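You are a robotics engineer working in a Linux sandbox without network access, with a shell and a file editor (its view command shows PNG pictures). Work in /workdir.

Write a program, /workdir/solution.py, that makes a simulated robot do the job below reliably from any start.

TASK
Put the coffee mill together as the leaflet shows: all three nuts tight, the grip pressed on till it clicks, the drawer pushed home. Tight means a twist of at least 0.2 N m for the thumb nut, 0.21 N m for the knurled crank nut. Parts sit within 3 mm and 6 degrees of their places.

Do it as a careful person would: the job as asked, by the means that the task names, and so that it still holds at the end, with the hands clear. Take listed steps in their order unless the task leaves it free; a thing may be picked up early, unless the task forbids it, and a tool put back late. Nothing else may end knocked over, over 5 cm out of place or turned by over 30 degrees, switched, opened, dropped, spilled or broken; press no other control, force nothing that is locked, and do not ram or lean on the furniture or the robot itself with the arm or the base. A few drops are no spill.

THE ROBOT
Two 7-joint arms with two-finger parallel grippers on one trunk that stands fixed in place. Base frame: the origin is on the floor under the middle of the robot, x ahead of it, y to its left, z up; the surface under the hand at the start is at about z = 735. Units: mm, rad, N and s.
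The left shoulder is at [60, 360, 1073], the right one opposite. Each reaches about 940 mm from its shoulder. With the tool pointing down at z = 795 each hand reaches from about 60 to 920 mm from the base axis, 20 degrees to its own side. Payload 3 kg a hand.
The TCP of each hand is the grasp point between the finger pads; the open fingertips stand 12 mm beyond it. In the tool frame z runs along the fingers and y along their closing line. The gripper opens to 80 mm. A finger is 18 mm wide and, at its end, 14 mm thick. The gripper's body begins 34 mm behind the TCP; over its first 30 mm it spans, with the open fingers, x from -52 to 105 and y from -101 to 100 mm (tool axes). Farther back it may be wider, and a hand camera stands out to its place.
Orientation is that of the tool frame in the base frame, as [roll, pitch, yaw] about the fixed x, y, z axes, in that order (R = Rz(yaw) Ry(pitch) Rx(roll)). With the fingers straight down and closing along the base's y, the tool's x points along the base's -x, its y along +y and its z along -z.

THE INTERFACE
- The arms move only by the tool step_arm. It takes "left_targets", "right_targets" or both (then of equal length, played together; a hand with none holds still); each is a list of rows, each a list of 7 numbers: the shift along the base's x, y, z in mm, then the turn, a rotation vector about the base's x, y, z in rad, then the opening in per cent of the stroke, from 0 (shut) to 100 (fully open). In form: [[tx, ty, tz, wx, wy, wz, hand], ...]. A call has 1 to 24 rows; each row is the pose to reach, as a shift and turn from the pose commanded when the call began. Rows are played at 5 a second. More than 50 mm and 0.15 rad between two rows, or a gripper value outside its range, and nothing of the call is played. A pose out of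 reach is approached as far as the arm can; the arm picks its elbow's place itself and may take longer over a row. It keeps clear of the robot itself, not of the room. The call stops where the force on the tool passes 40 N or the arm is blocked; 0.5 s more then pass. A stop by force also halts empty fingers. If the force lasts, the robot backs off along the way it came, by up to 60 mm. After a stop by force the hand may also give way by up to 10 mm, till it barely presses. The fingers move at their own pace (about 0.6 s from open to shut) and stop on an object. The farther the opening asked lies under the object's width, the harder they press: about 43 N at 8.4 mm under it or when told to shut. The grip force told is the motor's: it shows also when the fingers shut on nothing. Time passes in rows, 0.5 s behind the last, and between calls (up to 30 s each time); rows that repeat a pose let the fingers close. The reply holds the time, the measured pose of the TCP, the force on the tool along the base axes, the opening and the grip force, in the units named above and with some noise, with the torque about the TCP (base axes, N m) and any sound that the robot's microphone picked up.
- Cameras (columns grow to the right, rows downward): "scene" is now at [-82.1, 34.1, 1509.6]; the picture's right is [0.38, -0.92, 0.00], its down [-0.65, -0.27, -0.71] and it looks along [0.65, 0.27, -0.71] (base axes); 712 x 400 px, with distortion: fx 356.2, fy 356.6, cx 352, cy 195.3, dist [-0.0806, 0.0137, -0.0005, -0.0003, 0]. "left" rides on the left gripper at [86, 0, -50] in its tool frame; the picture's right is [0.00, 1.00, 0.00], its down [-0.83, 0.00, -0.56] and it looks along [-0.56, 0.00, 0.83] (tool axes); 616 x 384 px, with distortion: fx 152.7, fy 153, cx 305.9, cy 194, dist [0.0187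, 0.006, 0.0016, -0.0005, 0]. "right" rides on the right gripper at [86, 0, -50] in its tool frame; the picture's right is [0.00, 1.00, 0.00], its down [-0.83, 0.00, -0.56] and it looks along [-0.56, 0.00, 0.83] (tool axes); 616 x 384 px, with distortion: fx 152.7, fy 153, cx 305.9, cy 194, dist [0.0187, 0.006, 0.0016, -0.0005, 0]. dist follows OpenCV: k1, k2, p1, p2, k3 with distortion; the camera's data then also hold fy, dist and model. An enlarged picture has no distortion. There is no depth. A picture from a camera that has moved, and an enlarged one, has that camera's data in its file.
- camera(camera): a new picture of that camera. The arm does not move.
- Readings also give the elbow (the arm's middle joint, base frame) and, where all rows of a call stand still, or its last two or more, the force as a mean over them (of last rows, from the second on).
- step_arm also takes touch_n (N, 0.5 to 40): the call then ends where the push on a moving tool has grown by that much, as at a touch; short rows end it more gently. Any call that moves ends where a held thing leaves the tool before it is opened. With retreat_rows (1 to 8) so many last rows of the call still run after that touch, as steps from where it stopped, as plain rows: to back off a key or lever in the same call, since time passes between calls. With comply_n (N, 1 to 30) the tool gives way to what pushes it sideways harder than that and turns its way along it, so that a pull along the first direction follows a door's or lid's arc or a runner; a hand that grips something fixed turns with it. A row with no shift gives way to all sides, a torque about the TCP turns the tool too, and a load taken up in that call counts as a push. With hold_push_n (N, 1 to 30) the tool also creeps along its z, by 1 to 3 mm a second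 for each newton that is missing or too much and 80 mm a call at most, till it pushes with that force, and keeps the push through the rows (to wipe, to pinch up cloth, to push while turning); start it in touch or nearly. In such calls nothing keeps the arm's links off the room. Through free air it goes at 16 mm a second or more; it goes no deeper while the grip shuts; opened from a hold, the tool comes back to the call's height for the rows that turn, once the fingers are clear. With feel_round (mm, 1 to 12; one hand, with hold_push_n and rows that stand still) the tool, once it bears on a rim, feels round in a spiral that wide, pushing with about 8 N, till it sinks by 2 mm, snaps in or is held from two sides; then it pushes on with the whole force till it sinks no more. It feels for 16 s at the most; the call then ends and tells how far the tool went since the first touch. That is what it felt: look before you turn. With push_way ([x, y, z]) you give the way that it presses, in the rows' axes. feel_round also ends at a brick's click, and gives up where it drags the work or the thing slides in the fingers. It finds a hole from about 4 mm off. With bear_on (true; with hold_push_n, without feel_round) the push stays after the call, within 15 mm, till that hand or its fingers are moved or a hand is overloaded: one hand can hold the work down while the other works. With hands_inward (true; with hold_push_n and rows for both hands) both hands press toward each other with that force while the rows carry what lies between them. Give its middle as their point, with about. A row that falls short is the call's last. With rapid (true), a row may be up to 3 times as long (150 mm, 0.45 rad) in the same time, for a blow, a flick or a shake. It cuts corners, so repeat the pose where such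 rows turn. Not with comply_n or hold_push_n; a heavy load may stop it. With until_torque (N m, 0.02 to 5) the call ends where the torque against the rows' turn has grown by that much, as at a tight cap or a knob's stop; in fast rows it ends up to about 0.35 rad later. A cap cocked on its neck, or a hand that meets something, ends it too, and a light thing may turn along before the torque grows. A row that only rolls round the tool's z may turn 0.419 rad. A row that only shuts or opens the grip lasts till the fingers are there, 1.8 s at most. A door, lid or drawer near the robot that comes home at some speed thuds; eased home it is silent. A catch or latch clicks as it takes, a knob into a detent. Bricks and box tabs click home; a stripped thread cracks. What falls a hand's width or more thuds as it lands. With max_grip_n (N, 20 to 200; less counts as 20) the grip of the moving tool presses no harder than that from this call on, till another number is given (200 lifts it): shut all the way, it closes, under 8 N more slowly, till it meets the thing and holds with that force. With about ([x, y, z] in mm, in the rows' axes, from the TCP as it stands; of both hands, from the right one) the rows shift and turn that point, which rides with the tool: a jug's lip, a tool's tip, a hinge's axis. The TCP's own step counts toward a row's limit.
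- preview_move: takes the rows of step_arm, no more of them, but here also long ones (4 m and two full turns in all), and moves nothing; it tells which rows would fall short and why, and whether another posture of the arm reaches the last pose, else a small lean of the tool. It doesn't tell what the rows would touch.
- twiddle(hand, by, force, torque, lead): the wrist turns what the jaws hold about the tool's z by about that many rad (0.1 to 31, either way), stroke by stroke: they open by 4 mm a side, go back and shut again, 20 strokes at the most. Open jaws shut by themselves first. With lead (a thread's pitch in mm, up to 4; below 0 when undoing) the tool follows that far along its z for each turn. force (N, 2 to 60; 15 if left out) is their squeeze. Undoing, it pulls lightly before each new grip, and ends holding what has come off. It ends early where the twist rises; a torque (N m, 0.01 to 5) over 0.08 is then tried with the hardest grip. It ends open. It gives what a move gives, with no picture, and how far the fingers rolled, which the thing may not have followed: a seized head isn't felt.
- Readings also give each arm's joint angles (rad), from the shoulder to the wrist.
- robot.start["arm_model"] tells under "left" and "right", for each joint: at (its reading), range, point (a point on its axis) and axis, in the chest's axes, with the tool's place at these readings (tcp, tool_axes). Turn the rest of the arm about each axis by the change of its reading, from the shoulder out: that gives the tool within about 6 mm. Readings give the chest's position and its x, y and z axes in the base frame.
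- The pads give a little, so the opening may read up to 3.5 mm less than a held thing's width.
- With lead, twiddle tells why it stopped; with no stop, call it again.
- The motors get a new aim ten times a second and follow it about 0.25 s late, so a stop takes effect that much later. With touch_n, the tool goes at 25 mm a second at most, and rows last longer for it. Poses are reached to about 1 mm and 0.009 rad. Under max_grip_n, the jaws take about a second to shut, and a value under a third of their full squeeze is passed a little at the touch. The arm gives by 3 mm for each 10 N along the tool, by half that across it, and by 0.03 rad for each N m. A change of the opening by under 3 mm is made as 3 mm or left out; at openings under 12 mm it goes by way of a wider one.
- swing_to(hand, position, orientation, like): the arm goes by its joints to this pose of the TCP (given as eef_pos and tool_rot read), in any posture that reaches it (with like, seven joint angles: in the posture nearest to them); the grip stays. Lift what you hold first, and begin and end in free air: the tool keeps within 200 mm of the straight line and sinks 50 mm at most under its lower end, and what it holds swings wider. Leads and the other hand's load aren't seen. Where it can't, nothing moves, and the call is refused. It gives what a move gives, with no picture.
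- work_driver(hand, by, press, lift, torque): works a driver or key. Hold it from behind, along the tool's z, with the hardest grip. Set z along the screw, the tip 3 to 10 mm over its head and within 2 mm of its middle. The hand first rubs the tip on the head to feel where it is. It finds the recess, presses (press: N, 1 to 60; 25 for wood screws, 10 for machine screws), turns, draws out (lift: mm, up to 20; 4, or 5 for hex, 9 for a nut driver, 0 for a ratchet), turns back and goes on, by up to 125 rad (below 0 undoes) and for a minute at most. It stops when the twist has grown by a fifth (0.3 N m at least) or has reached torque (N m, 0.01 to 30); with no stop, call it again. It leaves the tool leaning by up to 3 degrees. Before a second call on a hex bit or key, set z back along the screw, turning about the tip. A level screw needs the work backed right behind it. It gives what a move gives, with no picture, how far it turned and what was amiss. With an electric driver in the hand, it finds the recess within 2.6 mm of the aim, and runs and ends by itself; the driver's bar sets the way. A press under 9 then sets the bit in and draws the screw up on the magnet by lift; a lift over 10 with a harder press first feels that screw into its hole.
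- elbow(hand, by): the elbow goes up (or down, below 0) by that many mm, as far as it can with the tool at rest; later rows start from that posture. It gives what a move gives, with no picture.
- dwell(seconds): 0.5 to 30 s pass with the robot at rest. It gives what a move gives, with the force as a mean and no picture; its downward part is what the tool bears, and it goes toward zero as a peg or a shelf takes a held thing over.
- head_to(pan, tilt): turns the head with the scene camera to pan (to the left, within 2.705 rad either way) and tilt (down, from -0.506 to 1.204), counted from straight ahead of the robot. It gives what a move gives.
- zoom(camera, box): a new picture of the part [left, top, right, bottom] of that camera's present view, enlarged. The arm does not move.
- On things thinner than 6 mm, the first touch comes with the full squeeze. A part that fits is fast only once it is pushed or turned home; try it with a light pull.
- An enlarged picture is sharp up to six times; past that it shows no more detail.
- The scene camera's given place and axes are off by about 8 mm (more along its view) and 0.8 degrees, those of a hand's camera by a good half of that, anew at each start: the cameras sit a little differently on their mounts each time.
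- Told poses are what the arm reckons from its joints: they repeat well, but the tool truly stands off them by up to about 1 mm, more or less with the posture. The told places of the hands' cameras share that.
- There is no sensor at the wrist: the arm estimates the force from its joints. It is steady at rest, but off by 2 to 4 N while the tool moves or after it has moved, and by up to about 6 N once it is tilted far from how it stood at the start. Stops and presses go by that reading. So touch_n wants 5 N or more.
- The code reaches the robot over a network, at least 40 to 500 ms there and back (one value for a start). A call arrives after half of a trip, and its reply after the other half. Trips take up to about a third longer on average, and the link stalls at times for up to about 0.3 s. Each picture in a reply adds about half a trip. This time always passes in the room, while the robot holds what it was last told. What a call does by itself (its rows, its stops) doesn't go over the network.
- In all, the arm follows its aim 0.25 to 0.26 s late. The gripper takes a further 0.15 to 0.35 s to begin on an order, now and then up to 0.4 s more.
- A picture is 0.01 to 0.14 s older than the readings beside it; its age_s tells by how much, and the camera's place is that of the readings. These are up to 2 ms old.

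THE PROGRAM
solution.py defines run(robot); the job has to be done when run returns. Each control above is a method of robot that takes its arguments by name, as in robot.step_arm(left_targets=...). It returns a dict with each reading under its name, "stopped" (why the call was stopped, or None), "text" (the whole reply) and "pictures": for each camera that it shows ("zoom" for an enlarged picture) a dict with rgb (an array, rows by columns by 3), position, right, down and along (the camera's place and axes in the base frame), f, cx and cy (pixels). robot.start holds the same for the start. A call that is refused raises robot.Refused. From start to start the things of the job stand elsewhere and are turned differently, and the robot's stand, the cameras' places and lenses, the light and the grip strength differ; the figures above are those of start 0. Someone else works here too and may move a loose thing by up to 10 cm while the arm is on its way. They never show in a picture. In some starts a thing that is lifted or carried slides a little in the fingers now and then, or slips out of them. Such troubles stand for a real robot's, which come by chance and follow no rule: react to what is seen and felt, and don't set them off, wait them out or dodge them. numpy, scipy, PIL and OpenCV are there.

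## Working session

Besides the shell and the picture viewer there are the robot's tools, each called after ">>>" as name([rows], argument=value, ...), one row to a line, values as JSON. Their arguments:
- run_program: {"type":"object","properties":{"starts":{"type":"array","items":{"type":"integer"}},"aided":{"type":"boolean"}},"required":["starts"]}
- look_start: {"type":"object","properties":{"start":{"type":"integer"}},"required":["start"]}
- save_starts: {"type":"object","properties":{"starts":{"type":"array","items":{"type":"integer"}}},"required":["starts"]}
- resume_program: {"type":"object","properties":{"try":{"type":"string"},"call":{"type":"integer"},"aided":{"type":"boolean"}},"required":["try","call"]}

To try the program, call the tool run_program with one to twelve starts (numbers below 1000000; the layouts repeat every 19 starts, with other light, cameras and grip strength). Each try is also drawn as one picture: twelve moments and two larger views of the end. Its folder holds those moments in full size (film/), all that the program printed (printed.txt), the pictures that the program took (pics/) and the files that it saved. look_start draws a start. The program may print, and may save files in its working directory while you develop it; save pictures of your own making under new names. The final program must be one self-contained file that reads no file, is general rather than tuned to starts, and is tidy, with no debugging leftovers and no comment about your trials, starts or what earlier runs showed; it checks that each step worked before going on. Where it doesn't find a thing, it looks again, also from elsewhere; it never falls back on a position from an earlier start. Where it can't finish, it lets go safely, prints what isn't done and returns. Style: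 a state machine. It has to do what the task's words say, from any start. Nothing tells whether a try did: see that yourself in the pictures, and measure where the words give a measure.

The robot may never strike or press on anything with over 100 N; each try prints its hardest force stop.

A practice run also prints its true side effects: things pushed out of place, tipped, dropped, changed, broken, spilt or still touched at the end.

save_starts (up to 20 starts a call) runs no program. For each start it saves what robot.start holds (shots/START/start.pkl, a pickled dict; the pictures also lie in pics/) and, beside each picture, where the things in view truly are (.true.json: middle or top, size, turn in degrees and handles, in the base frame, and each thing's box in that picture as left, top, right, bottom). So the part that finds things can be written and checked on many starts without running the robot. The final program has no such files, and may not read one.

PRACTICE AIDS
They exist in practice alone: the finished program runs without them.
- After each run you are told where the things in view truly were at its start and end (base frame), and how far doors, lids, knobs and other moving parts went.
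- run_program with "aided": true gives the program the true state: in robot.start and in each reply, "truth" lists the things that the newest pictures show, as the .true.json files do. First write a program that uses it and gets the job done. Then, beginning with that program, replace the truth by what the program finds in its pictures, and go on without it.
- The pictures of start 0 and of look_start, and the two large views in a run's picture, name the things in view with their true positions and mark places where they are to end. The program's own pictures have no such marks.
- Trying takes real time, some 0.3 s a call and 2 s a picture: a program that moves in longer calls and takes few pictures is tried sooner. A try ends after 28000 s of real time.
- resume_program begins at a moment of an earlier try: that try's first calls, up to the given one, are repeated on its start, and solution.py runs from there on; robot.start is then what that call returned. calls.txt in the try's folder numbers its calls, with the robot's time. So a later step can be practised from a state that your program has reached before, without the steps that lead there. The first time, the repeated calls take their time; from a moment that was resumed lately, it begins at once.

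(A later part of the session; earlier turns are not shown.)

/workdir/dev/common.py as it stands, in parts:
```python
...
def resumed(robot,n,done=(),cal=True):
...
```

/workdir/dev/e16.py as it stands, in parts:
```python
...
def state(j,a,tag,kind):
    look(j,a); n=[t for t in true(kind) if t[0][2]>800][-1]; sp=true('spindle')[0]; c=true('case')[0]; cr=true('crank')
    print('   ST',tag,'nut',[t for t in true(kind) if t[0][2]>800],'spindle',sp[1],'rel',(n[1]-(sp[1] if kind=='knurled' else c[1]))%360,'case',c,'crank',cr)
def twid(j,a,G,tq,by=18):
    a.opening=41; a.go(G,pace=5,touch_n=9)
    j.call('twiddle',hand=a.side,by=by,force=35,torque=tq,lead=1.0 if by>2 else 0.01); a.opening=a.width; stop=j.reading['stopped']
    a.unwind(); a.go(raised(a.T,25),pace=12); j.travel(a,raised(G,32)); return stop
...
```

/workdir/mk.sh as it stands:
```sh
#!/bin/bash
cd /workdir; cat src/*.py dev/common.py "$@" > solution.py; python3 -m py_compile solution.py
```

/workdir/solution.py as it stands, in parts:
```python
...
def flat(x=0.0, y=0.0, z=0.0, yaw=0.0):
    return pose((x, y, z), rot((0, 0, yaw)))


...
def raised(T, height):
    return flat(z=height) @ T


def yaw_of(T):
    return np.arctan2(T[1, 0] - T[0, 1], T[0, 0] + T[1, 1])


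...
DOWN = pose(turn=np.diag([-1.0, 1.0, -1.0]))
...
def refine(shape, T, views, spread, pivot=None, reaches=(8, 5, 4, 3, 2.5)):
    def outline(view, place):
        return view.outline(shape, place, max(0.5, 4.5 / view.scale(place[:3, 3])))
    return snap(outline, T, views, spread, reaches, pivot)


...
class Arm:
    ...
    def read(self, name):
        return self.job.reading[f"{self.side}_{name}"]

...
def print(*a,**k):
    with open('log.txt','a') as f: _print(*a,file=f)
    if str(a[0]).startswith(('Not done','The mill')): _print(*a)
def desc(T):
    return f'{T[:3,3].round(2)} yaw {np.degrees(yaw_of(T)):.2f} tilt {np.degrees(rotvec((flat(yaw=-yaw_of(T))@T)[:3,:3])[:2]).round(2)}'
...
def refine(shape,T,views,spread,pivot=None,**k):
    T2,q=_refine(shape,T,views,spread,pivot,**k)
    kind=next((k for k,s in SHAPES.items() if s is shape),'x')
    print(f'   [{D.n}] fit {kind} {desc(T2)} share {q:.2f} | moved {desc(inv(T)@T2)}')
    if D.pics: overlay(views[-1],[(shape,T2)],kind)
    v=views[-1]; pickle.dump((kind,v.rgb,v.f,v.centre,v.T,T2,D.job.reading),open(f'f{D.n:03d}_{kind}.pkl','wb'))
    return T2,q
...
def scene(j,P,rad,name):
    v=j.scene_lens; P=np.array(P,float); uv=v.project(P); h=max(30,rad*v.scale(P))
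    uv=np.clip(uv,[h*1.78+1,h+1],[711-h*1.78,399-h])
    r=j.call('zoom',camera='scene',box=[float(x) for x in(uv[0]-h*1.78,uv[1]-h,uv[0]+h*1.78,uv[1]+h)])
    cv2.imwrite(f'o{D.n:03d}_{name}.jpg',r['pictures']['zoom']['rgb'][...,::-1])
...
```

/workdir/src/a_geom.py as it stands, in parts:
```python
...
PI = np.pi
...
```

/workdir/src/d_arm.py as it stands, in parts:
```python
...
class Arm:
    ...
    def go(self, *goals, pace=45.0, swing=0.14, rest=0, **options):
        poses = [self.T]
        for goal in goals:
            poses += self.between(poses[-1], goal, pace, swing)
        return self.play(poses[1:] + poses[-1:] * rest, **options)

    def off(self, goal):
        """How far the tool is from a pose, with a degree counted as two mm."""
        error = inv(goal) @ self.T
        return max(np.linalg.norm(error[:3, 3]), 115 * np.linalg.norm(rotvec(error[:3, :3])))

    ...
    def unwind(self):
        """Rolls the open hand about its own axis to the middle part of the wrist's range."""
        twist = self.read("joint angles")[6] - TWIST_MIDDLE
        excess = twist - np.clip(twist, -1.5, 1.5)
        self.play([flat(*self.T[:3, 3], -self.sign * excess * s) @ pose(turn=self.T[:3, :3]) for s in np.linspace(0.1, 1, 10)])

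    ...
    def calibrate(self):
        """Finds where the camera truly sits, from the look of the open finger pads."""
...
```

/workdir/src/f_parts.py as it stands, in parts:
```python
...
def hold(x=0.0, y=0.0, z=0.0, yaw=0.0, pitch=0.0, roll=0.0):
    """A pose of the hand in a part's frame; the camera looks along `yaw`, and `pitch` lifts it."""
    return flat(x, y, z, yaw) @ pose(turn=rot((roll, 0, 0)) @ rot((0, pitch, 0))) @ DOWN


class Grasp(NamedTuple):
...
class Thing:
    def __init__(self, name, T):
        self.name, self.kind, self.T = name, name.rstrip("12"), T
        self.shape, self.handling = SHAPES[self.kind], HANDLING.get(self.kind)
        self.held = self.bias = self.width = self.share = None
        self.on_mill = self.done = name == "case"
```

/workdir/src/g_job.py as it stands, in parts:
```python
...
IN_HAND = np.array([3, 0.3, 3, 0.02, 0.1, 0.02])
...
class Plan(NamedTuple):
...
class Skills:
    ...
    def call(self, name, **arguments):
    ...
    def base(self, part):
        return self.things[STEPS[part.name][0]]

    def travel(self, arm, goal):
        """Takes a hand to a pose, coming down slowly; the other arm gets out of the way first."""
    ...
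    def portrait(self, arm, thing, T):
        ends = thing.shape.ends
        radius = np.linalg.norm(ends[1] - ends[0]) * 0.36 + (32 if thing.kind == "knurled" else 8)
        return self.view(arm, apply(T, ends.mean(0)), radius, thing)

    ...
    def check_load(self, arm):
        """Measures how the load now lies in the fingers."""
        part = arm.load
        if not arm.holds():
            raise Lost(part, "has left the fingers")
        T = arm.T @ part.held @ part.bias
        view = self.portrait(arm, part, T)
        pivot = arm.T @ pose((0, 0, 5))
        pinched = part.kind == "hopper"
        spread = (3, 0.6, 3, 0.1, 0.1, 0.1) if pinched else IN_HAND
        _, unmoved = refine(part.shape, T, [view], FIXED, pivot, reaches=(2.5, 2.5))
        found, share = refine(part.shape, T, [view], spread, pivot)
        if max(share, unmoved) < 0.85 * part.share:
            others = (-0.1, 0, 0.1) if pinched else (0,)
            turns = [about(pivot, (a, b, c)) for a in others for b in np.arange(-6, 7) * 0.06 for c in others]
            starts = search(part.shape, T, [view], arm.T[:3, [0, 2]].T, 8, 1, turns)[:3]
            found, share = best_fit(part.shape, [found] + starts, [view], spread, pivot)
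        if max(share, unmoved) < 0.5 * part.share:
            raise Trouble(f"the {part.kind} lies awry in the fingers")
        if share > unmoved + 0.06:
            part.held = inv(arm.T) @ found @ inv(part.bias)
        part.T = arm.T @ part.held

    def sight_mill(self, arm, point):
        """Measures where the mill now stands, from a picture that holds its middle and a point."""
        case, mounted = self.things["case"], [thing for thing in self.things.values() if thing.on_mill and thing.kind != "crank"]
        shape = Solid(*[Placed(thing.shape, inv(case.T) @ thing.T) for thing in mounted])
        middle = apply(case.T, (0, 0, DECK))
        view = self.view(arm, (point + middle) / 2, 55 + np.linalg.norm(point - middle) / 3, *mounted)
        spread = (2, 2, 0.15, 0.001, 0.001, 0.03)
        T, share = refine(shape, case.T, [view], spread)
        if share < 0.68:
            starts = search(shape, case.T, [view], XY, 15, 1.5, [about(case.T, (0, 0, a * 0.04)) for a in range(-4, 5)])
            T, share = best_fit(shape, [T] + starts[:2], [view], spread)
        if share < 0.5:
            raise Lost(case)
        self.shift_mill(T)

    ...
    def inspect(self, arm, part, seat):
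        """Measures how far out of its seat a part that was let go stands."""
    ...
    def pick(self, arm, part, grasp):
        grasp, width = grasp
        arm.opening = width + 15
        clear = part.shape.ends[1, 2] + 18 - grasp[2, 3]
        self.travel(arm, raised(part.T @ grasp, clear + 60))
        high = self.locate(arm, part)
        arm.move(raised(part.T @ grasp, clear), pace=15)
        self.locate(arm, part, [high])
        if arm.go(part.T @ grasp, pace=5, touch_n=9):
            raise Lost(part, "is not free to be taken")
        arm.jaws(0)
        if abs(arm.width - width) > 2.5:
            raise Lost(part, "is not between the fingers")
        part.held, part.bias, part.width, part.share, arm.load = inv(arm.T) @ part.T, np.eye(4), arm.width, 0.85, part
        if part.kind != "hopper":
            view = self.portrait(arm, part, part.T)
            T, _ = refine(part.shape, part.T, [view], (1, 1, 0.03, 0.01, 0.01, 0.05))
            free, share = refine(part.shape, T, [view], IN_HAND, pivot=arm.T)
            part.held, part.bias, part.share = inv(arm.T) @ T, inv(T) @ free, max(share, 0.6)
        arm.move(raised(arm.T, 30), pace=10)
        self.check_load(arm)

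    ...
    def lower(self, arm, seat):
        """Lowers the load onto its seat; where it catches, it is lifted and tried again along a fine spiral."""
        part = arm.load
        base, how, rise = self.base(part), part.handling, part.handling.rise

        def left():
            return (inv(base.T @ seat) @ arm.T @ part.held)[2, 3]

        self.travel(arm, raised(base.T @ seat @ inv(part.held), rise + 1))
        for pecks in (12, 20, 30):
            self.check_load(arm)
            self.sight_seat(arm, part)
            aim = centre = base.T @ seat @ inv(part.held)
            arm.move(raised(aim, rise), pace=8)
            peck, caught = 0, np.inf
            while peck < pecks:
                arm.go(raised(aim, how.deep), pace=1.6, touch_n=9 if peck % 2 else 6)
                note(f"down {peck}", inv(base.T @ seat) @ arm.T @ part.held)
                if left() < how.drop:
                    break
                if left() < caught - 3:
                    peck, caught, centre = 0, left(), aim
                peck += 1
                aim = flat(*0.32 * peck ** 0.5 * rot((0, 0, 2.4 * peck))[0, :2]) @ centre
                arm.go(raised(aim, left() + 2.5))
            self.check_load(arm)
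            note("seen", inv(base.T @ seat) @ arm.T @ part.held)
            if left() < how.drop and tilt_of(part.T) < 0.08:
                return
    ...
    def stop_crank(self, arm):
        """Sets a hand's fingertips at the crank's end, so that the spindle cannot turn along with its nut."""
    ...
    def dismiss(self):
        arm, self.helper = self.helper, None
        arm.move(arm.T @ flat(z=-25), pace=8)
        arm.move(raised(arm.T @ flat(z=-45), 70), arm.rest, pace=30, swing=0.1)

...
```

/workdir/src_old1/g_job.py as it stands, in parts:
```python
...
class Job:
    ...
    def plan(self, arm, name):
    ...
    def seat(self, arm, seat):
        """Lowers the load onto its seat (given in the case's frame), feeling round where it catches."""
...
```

```bash
cd /workdir && python3 - <<'E'
s=open('src/g_job.py').read()
s=s.replace("T = arm.T @ part.held @ part.bias\n","T = arm.T @ part.held\n")
s=s.replace("part.held = inv(arm.T) @ found @ inv(part.bias)","part.held = inv(arm.T) @ found")
s=s.replace('''        part.held, part.bias, part.width, part.share, arm.load = inv(arm.T) @ part.T, np.eye(4), arm.width, 0.85, part
        if part.kind != "hopper":
            view = self.portrait(arm, part, part.T)
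            T, _ = refine(part.shape, part.T, [view], (1, 1, 0.03, 0.01, 0.01, 0.05))
            free, share = refine(part.shape, T, [view], IN_HAND, pivot=arm.T)
            part.held, part.bias, part.share = inv(arm.T) @ T, inv(T) @ free, max(share, 0.6)
''','''        part.held, part.width, part.share, arm.load = inv(arm.T) @ part.T, arm.width, 0.85, part
        if part.kind != "hopper":
            T, share = refine(part.shape, part.T, [self.portrait(arm, part, part.T)], (1, 1, 0.15, 0.01, 0.01, 0.05))
            part.held, part.share = inv(arm.T) @ T, max(share, 0.6)
''')
s=s.replace("for pecks in (12, 20, 30):","for pecks in (12, 25, 45):")
s=s.replace("if left() < caught - 3:","if left() < caught - 0.8:")
s=s.replace("spread = (2, 2, 0.15, 0.001, 0.001, 0.03)","spread = (2, 2, 0.25, 0.001, 0.001, 0.03)")
open('src/g_job.py','w').write(s)
s=open('src/f_parts.py').read()
s=s.replace("self.held = self.bias = self.width","self.held = self.width")
open('src/f_parts.py','w').write(s)
E
cat > dev/e17.py <<'E'
def run(robot):
    n=int(round(robot.start['t']))
    n={1152:12,784:1,845:17}[n]
    j=resumed(robot,n,('ring','spindle','bridge','thumb1','thumb2','crank','knurled')); nut=j.things['knurled']; nut.on_mill=False
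    a,o=j.arms[n==17],j.arms[n!=17]
    g=hold(0,0,16); seat=inv(j.base(nut).T)@flat(*nut.T[:3,3],yaw_of(a.T@DOWN)); plan=Plan(0,a,Grasp(g,29.2),seat); G=j.base(nut).T@seat@g
    nut.T=raised(j.base(nut).T@seat,0 if n==12 else 6)
    state(j,a,'begin','knurled')
    j.travel(a,raised(G,90)); j.stop_crank(o); print('   Q',o.read('joint angles'),o.read('elbow'),o.force); scene(j,G[:3,3],200,'stop'); j.call('camera',camera=o.side)
    j.travel(a,raised(G,32))
    for k in range(5):
        stop=twid(j,a,raised(G,max(0,j.inspect(a,nut,plan.goal))),0.08); state(j,a,'held',nut.kind); print('   O',desc(o.T@DOWN),o.force)
        if stop: break
    for tq in (.12,.16,.2,.25,.3,.3,.35,.4,.5)+((.6,.8) if n==1 else ()):
        twid(j,a,G,tq,4); state(j,a,f'tq {tq}',nut.kind)
    scene(j,G[:3,3],200,'stop'); j.dismiss()
E
./mk.sh dev/aid.py dev/e16.py dev/e17.py; python3 -m pyflakes solution.py 2>&1 | head
```

```text
python3.13: No module named pyflakes
```

>>> resume_program(try="runs/028_start12", call=452, aided=true)

```text
start 12: the program crashed; ended at 1163 s after 17 calls; force stops 0; side effects: none; picture: runs/029_start12/film.png
truly, at the start (base frame, mm): coffee mill case middle [642.0, 372.0, 808.0], turned -39.0 degrees; ring burr middle [466.0, 427.0, 748.0], turned 26.0 degrees; burr spindle middle [565.0, 532.0, 804.0], turned -90.0 degrees; brass mill hopper middle [683.0, 698.0, 757.0], turned 73.0 degrees; bearing bridge middle [493.0, 704.0, 740.0], turned 134.0 degrees; mill crank middle [503.0, 116.0, 748.0], turned 149.0 degrees; wooden mill drawer middle [721.0, 132.0, 754.0], turned 106.0 degrees; thumb nut middle [500.0, 9.0, 742.0], turned 15.0 degrees; thumb nut middle [483.0, -81.0, 742.0], turned 148.0 degrees; knurled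 crank nut middle [565.0, 207.0, 745.0], turned -123.0 degrees; crank grip middle [593.0, 86.0, 752.0], turned -61.0 degrees; spindle block middle [565.0, 532.0, 742.0], turned -90.0 degrees; table up button middle [395.0, -60.0, 692.0], slid to -0.0 (shut 0.0, open 2.0); table down button middle [395.0, -103.0, 692.0], slid to -0.0 (shut 0.0, open 2.0)
truly, at the end (base frame, mm): coffee mill case middle [651.0, 353.0, 808.0], turned -50.0 degrees; ring burr middle [651.0, 352.0, 814.0], turned 131.0 degrees; burr spindle middle [652.0, 352.0, 852.0], turned -179.0 degrees; brass mill hopper middle [683.0, 698.0, 757.0], turned 73.0 degrees; bearing bridge middle [652.0, 352.0, 866.0], turned 131.0 degrees; mill crank middle [653.0, 312.0, 904.0], turned -89.0 degrees; wooden mill drawer middle [721.0, 132.0, 754.0], turned 106.0 degrees; thumb nut middle [612.0, 398.0, 878.0], turned 74.0 degrees; thumb nut middle [690.0, 307.0, 878.0], turned 151.0 degrees; knurled crank nut middle [652.0, 351.0, 913.0], turned -142.0 degrees; crank grip middle [593.0, 86.0, 752.0], turned -61.0 degrees; spindle block middle [565.0, 532.0, 742.0], turned -90.0 degrees; sit-stand table top middle [746.0, 345.0, 688.0], slid to -0.0 (shut 0.0, open 400.0); table up button middle [395.0, -60.0, 692.0], slid to -0.0 (shut 0.0, open 2.0); coffee mill leaflet middle [903.0, 535.0, 868.0], turned -97.0 degrees; table down button middle [395.0, -103.0, 692.0], slid to -0.0 (shut 0.0, open 2.0)
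truly, parts that move: table up button slides from 0 (shut) to 2 (open) mm: -0 at the start, -0 to -0 on the way, -0 at the end; table down button slides from 0 (shut) to 2 (open) mm: -0 at the start, -0 to -0 on the way, -0 at the end; sit-stand table top slides from 0 (shut) to 400 (open) mm: -0 at the start, -0 to -0 on the way, -0 at the end
Traceback (most recent call last):
  File "solution.py", line 1540, in run
    j.travel(a,raised(G,90)); j.stop_crank(o); print('   Q',o.read('joint angles'),o.read('elbow'),o.force); scene(j,G[:3,3],200,'stop'); j.call('camera',camera=o.side)
                              ~~~~~~~~~~~~^^^
  File "solution.py", line 1188, in stop_crank
    arm.move(before, pace=30, swing=0.1)
    ~~~~~~~~^^^^^^^^^^^^^^^^^^^^^^^^^^^^
  File "solution.py", line 670, in move
    raise Trouble(f"the {self.side} arm did not arrive ({stop or 'it fell short'})")
<run_path>.Trouble: the right arm did not arrive (it fell short)
```

```bash
cd /workdir; cut -c1-400 runs/029_start12/log.txt; cat runs/029_start12/calls.txt | tail -n 6
```

```text
cal True
cal True
   ST begin nut [([652.0, 351.0, 913.0], -142.0, 1)] spindle -179.0 rel 37.0 case ([651.0, 353.0, 808.0], -50.0, 0) crank [([653.0, 312.0, 904.0], -89.0, 1)]
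   ! 15 preview_move ['every row is in reach']
   [15] stop 1.42 0.35 0 [620.12 266.34 901.  ] yaw 70.39 tilt [ 0.   98.64]
   ! 17 step_arm ['right hand out of reach, approached as far as the arm can: row 4 (row 4: joint 6 at its end (1 is at the shoulder); short by 12.0 mm and 0.017 rad)']
464 1155.5 s zoom
465 1155.7 s zoom
466 1156.9 s step_arm
467 1157.0 s preview_move
468 1161.7 s step_arm
469 1163.3 s step_arm
```

View /workdir/runs/029_start12/film.png

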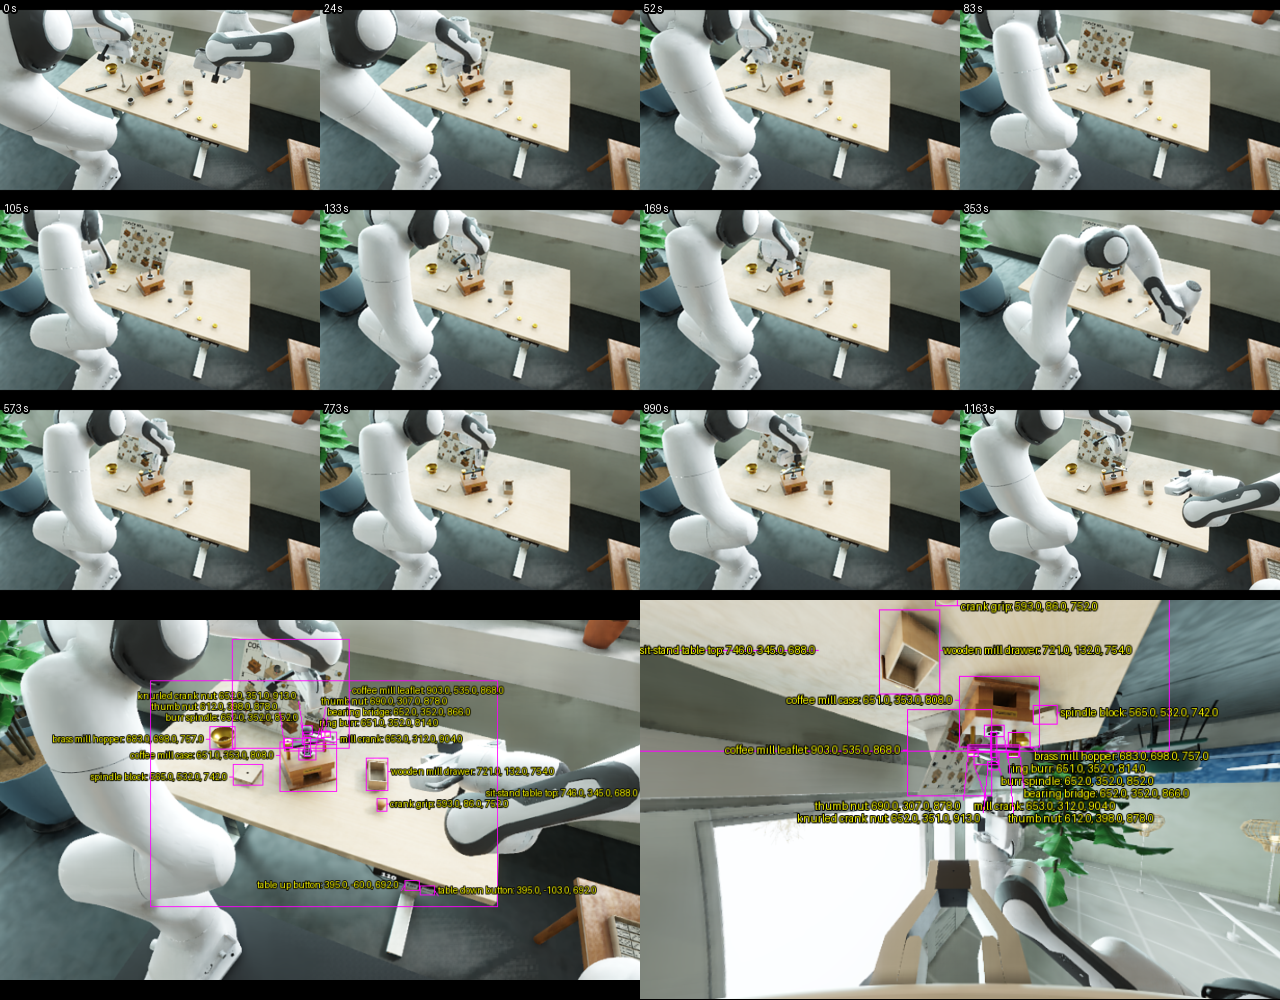

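```bash
cd /workdir && cat > dev/e17.py <<'E'
def run(robot):
    n=12
    j=resumed(robot,n,('ring','spindle','bridge','thumb1','thumb2','crank','knurled'),False); nut=j.things['knurled']; nut.on_mill=False
    a,o=j.arms[n==17],j.arms[n!=17]; a.calibrate()
    g=hold(0,0,16); seat=inv(j.base(nut).T)@flat(*nut.T[:3,3],yaw_of(a.T@DOWN)); plan=Plan(0,a,Grasp(g,29.2),seat); G=j.base(nut).T@seat@g
    nut.T=raised(j.base(nut).T@seat,0)
    state(j,a,'begin','knurled'); j.inspect(a,nut,seat); G=j.base(nut).T@seat@g
    j.travel(a,raised(G,90))
    cr=j.things['crank'].T; goal=flat(*cr[:3,3],yaw_of(cr)+PI)@hold(-92,0,10,0,-1.38); o.opening=30; j.helper=o
    o.go(raised(goal@flat(z=-45),50),pace=30,swing=.1); o.go(goal@flat(z=-25),pace=12); o.go(goal,pace=5,touch_n=15)
    print('   Q',o.read('joint angles'),o.read('elbow'),o.force,o.off(goal)); scene(j,G[:3,3],200,'stop')
    j.travel(a,raised(G,32))
    for tq in (.08,.12,.16,.2,.25,.3,.3,.35,.4,.5,.5):
        twid(j,a,G,tq,4); state(j,a,f'tq {tq}',nut.kind)
    scene(j,G[:3,3],200,'stop')
    for rep in range(2):
        a.opening=41; a.go(G,pace=5,touch_n=9); j.call('twiddle',hand=a.side,by=-2.5,force=50); a.opening=a.width; a.unwind(); a.go(raised(a.T,25),pace=12); j.travel(a,raised(G,32)); state(j,a,'undone',nut.kind)
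        for tq in (.08,.12,.16,.2,.25,.3,.4):
            twid(j,a,G,tq,6); state(j,a,f'tq {tq}',nut.kind)
E
./mk.sh dev/aid.py dev/e16.py dev/e17.py
```

```text
(no output)
```

>>> resume_program(try="runs/028_start12", call=452, aided=true)

```text
start 12: the program ran to its end; ended at 1736 s after 183 calls; force stops 0; side effects: none; picture: runs/030_start12/film.png
truly, at the start (base frame, mm): coffee mill case middle [642.0, 372.0, 808.0], turned -39.0 degrees; ring burr middle [466.0, 427.0, 748.0], turned 26.0 degrees; burr spindle middle [565.0, 532.0, 804.0], turned -90.0 degrees; brass mill hopper middle [683.0, 698.0, 757.0], turned 73.0 degrees; bearing bridge middle [493.0, 704.0, 740.0], turned 134.0 degrees; mill crank middle [503.0, 116.0, 748.0], turned 149.0 degrees; wooden mill drawer middle [721.0, 132.0, 754.0], turned 106.0 degrees; thumb nut middle [500.0, 9.0, 742.0], turned 15.0 degrees; thumb nut middle [483.0, -81.0, 742.0], turned 148.0 degrees; knurled crank nut middle [565.0, 207.0, 745.0], turned -123.0 degrees; crank grip middle [593.0, 86.0, 752.0], turned -61.0 degrees; spindle block middle [565.0, 532.0, 742.0], turned -90.0 degrees; table up button middle [395.0, -60.0, 692.0], slid to -0.0 (shut 0.0, open 2.0); table down button middle [395.0, -103.0, 692.0], slid to -0.0 (shut 0.0, open 2.0)
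truly, at the end (base frame, mm): coffee mill case middle [656.0, 353.0, 808.0], turned -53.0 degrees; ring burr middle [656.0, 353.0, 814.0], turned 127.0 degrees; burr spindle middle [657.0, 353.0, 852.0], turned 171.0 degrees; brass mill hopper middle [683.0, 698.0, 757.0], turned 73.0 degrees; bearing bridge middle [657.0, 353.0, 866.0], turned 127.0 degrees; mill crank middle [652.0, 313.0, 904.0], turned -98.0 degrees; wooden mill drawer middle [721.0, 132.0, 754.0], turned 106.0 degrees; thumb nut middle [620.0, 401.0, 878.0], turned 71.0 degrees; thumb nut middle [693.0, 306.0, 878.0], turned 148.0 degrees; knurled crank nut middle [657.0, 351.0, 913.0], turned 22.0 degrees; crank grip middle [593.0, 86.0, 752.0], turned -61.0 degrees; sit-stand table top middle [746.0, 345.0, 688.0], slid to -0.0 (shut 0.0, open 400.0); spindle block middle [565.0, 532.0, 742.0], turned -90.0 degrees; coffee mill leaflet middle [903.0, 535.0, 868.0], turned -97.0 degrees
truly, parts that move: table up button slides from 0 (shut) to 2 (open) mm: -0 at the start, -0 to -0 on the way, -0 at the end; table down button slides from 0 (shut) to 2 (open) mm: -0 at the start, -0 to -0 on the way, -0 at the end; sit-stand table top slides from 0 (shut) to 400 (open) mm: -0 at the start, -0 to -0 on the way, -0 at the end
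```

```bash
cd /workdir
grep "   ST\|twiddle\|PRESS\|   Q\|   ! " runs/030_start12/log.txt | sed "s/stopped: the twist at the wrist rose to the torque asked for/TQ/; s/fingers rolled: //" | awk '/twiddle/{printf "%s ", $0; next} {print}' | sed 's/\.0,/,/g; s/\.0\]/]/g; s/  */ /g' | cut -c1-250; ls runs/030_start12/*stop*
```

```text
 ST begin nut [([652, 351, 913], -142, 1)] spindle -179.0 rel 37.0 case ([651, 353, 808], -50, 0) crank [([653, 312, 904], -89, 1)]
 Q [0.885, 1.115, -0.358, 1.124, 2.068, 1.082, -2.152] [284.1, -132, 1141.9] [-1.1 -1. 0.3] 1.1596398437898383
 ! 21 twiddle ['0.035', 'strokes: 2', 'TQ'] ST tq 0.08 nut [([652, 350, 913], -154, 1)] spindle 178.0 rel 28.0 case ([651, 353, 808], -50, 0) crank [([650, 312, 904], -93, 1)]
 ! 27 twiddle ['0.035', 'strokes: 2', 'TQ'] ST tq 0.12 nut [([652, 350, 913], -164, 1)] spindle 177.0 rel 19.0 case ([651, 353, 808], -50, 0) crank [([650, 312, 904], -93, 1)]
 ! 33 twiddle ['0.035', 'strokes: 2', 'TQ'] ST tq 0.16 nut [([652, 350, 913], -170, 1)] spindle 179.0 rel 11.0 case ([651, 353, 808], -50, 0) crank [([651, 312, 904], -92, 1)]
 ! 39 twiddle ['0.035', 'strokes: 2', 'TQ'] ST tq 0.2 nut [([652, 350, 913], 175, 1)] spindle 178.0 rel 357.0 case ([651, 353, 808], -50, 0) crank [([651, 311, 904], -92, 1)]
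 ! 46 twiddle ['0.14', 'strokes: 2', 'TQ'] ST tq 0.25 nut [([652, 350, 913], 160, 1)] spindle 178.0 rel 342.0 case ([651, 353, 808], -50, 0) crank [([651, 312, 904], -92, 1)]
 ! 52 twiddle ['0.192', 'strokes: 2', 'TQ'] ST tq 0.3 nut [([652, 350, 913], 146, 1)] spindle 179.0 rel 327.0 case ([651, 353, 808], -50, 0) crank [([651, 312, 904], -92, 1)]
 ! 58 twiddle ['0.035', 'strokes: 2', 'TQ'] ST tq 0.3 nut [([652, 350, 913], 135, 2)] spindle 179.0 rel 316.0 case ([651, 353, 808], -50, 0) crank [([651, 311, 904], -92, 2)]
 ! 64 twiddle ['0.035', 'strokes: 2', 'TQ'] ST tq 0.35 nut [([652, 350, 913], 122, 2)] spindle 178.0 rel 304.0 case ([651, 353, 808], -50, 0) crank [([651, 311, 904], -92, 2)]
 ! 70 twiddle ['0.873', 'strokes: 2', 'TQ'] ST tq 0.4 nut [([652, 350, 913], 77, 2)] spindle 176.0 rel 261.0 case ([651, 353, 808], -50, 0) crank [([649, 311, 904], -94, 2)]
 ! 76 twiddle ['3.142', 'strokes: 4', 'TQ'] ST tq 0.5 nut [([657, 352, 913], 23, 1)] spindle 172.0 rel 211.0 case ([657, 354, 808], -53, 0) crank [([652, 314, 904], -98, 1)]
 ! 82 twiddle ['0.035', 'strokes: 2', 'TQ'] ST tq 0.5 nut [([657, 351, 913], 23, 2)] spindle 172.0 rel 211.0 case ([657, 354, 808], -53, 0) crank [([653, 313, 904], -97, 2)]
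 ! 89 twiddle ['-0.297', 'strokes: 2', 'stopped: it turns too hard, or the strokes slip, at about 0.52 N m'] ST undone nut [([658, 352, 913], 40, 1)] spindle 178.0 rel 222.0 case ([657, 354, 808], -53, 0) crank [([657, 313, 904], -91, 1)]
 ! 95 twiddle ['0.035', 'strokes: 2', 'TQ'] ST tq 0.08 nut [([657, 351, 913], 35, 2)] spindle 174.0 rel 221.0 case ([657, 354, 808], -53, 0) crank [([654, 312, 904], -96, 2)]
 ! 101 twiddle ['0.035', 'strokes: 2', 'TQ'] ST tq 0.12 nut [([657, 351, 913], 32, 1)] spindle 172.0 rel 220.0 case ([657, 354, 808], -53, 0) crank [([653, 313, 904], -97, 1)]
 ! 107 twiddle ['0.035', 'strokes: 2', 'TQ'] ST tq 0.16 nut [([657, 351, 913], 31, 2)] spindle 173.0 rel 218.0 case ([657, 354, 808], -53, 0) crank [([654, 312, 904], -96, 2)]
 ! 113 twiddle ['0.035', 'strokes: 2', 'TQ'] ST tq 0.2 nut [([657, 351, 913], 28, 1)] spindle 171.0 rel 217.0 case ([657, 354, 808], -53, 0) crank [([652, 313, 904], -98, 1)]
 ! 119 twiddle ['0.035', 'strokes: 2', 'TQ'] ST tq 0.25 nut [([657, 351, 913], 24, 1)] spindle 171.0 rel 213.0 case ([657, 354, 808], -53, 0) crank [([652, 313, 904], -98, 1)]
 ! 125 twiddle ['0.035', 'strokes: 2', 'TQ'] ST tq 0.3 nut [([657, 351, 913], 23, 2)] spindle 171.0 rel 212.0 case ([657, 354, 808], -53, 0) crank [([652, 313, 904], -98, 2)]
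 ! 131 twiddle ['0.035', 'strokes: 2', 'TQ'] ST tq 0.4 nut [([657, 351, 913], 23, 1)] spindle 171.0 rel 212.0 case ([656, 354, 808], -53, 0) crank [([652, 313, 904], -97, 1)]
 ! 137 twiddle ['-0.297', 'strokes: 2', 'stopped: it turns too hard, or the strokes slip, at about 0.54 N m'] ST undone nut [([657, 352, 913], 39, 1)] spindle 177.0 rel 222.0 case ([656, 354, 808], -53, 0) crank [([656, 313, 904], -92, 1)]
 ! 143 twiddle ['0.035', 'strokes: 2', 'TQ'] ST tq 0.08 nut [([657, 351, 913], 35, 2)] spindle 173.0 rel 222.0 case ([656, 354, 808], -53, 0) crank [([653, 312, 904], -96, 2)]
 ! 149 twiddle ['0.035', 'strokes: 2', 'TQ'] ST tq 0.12 nut [([657, 351, 913], 33, 1)] spindle 171.0 rel 222.0 case ([656, 354, 808], -53, 0) crank [([653, 313, 904], -98, 1)]
 ! 155 twiddle ['0.035', 'strokes: 2', 'TQ'] ST tq 0.16 nut [([657, 351, 913], 32, 2)] spindle 172.0 rel 220.0 case ([656, 354, 808], -53, 0) crank [([653, 312, 904], -97, 2)]
 ! 161 twiddle ['0.035', 'strokes: 2', 'TQ'] ST tq 0.2 nut [([657, 351, 913], 29, 1)] spindle 171.0 rel 218.0 case ([656, 354, 808], -53, 0) crank [([652, 313, 904], -98, 1)]
 ! 167 twiddle ['0.035', 'strokes: 2', 'TQ'] ST tq 0.25 nut [([657, 351, 913], 26, 1)] spindle 171.0 rel 215.0 case ([656, 353, 808], -53, 0) crank [([652, 313, 904], -98, 1)]
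 ! 173 twiddle ['0.035', 'strokes: 2', 'TQ'] ST tq 0.3 nut [([657, 351, 913], 23, 2)] spindle 171.0 rel 212.0 case ([656, 353, 808], -53, 0) crank [([653, 312, 904], -97, 2)]
 ! 179 twiddle ['0.035', 'strokes: 2', 'TQ'] ST tq 0.4 nut [([657, 351, 913], 22, 1)] spindle 171.0 rel 211.0 case ([656, 353, 808], -53, 0) crank [([652, 313, 904], -98, 1)]
runs/030_start12/o017_stop.jpg
runs/030_start12/o087_stop.jpg
```

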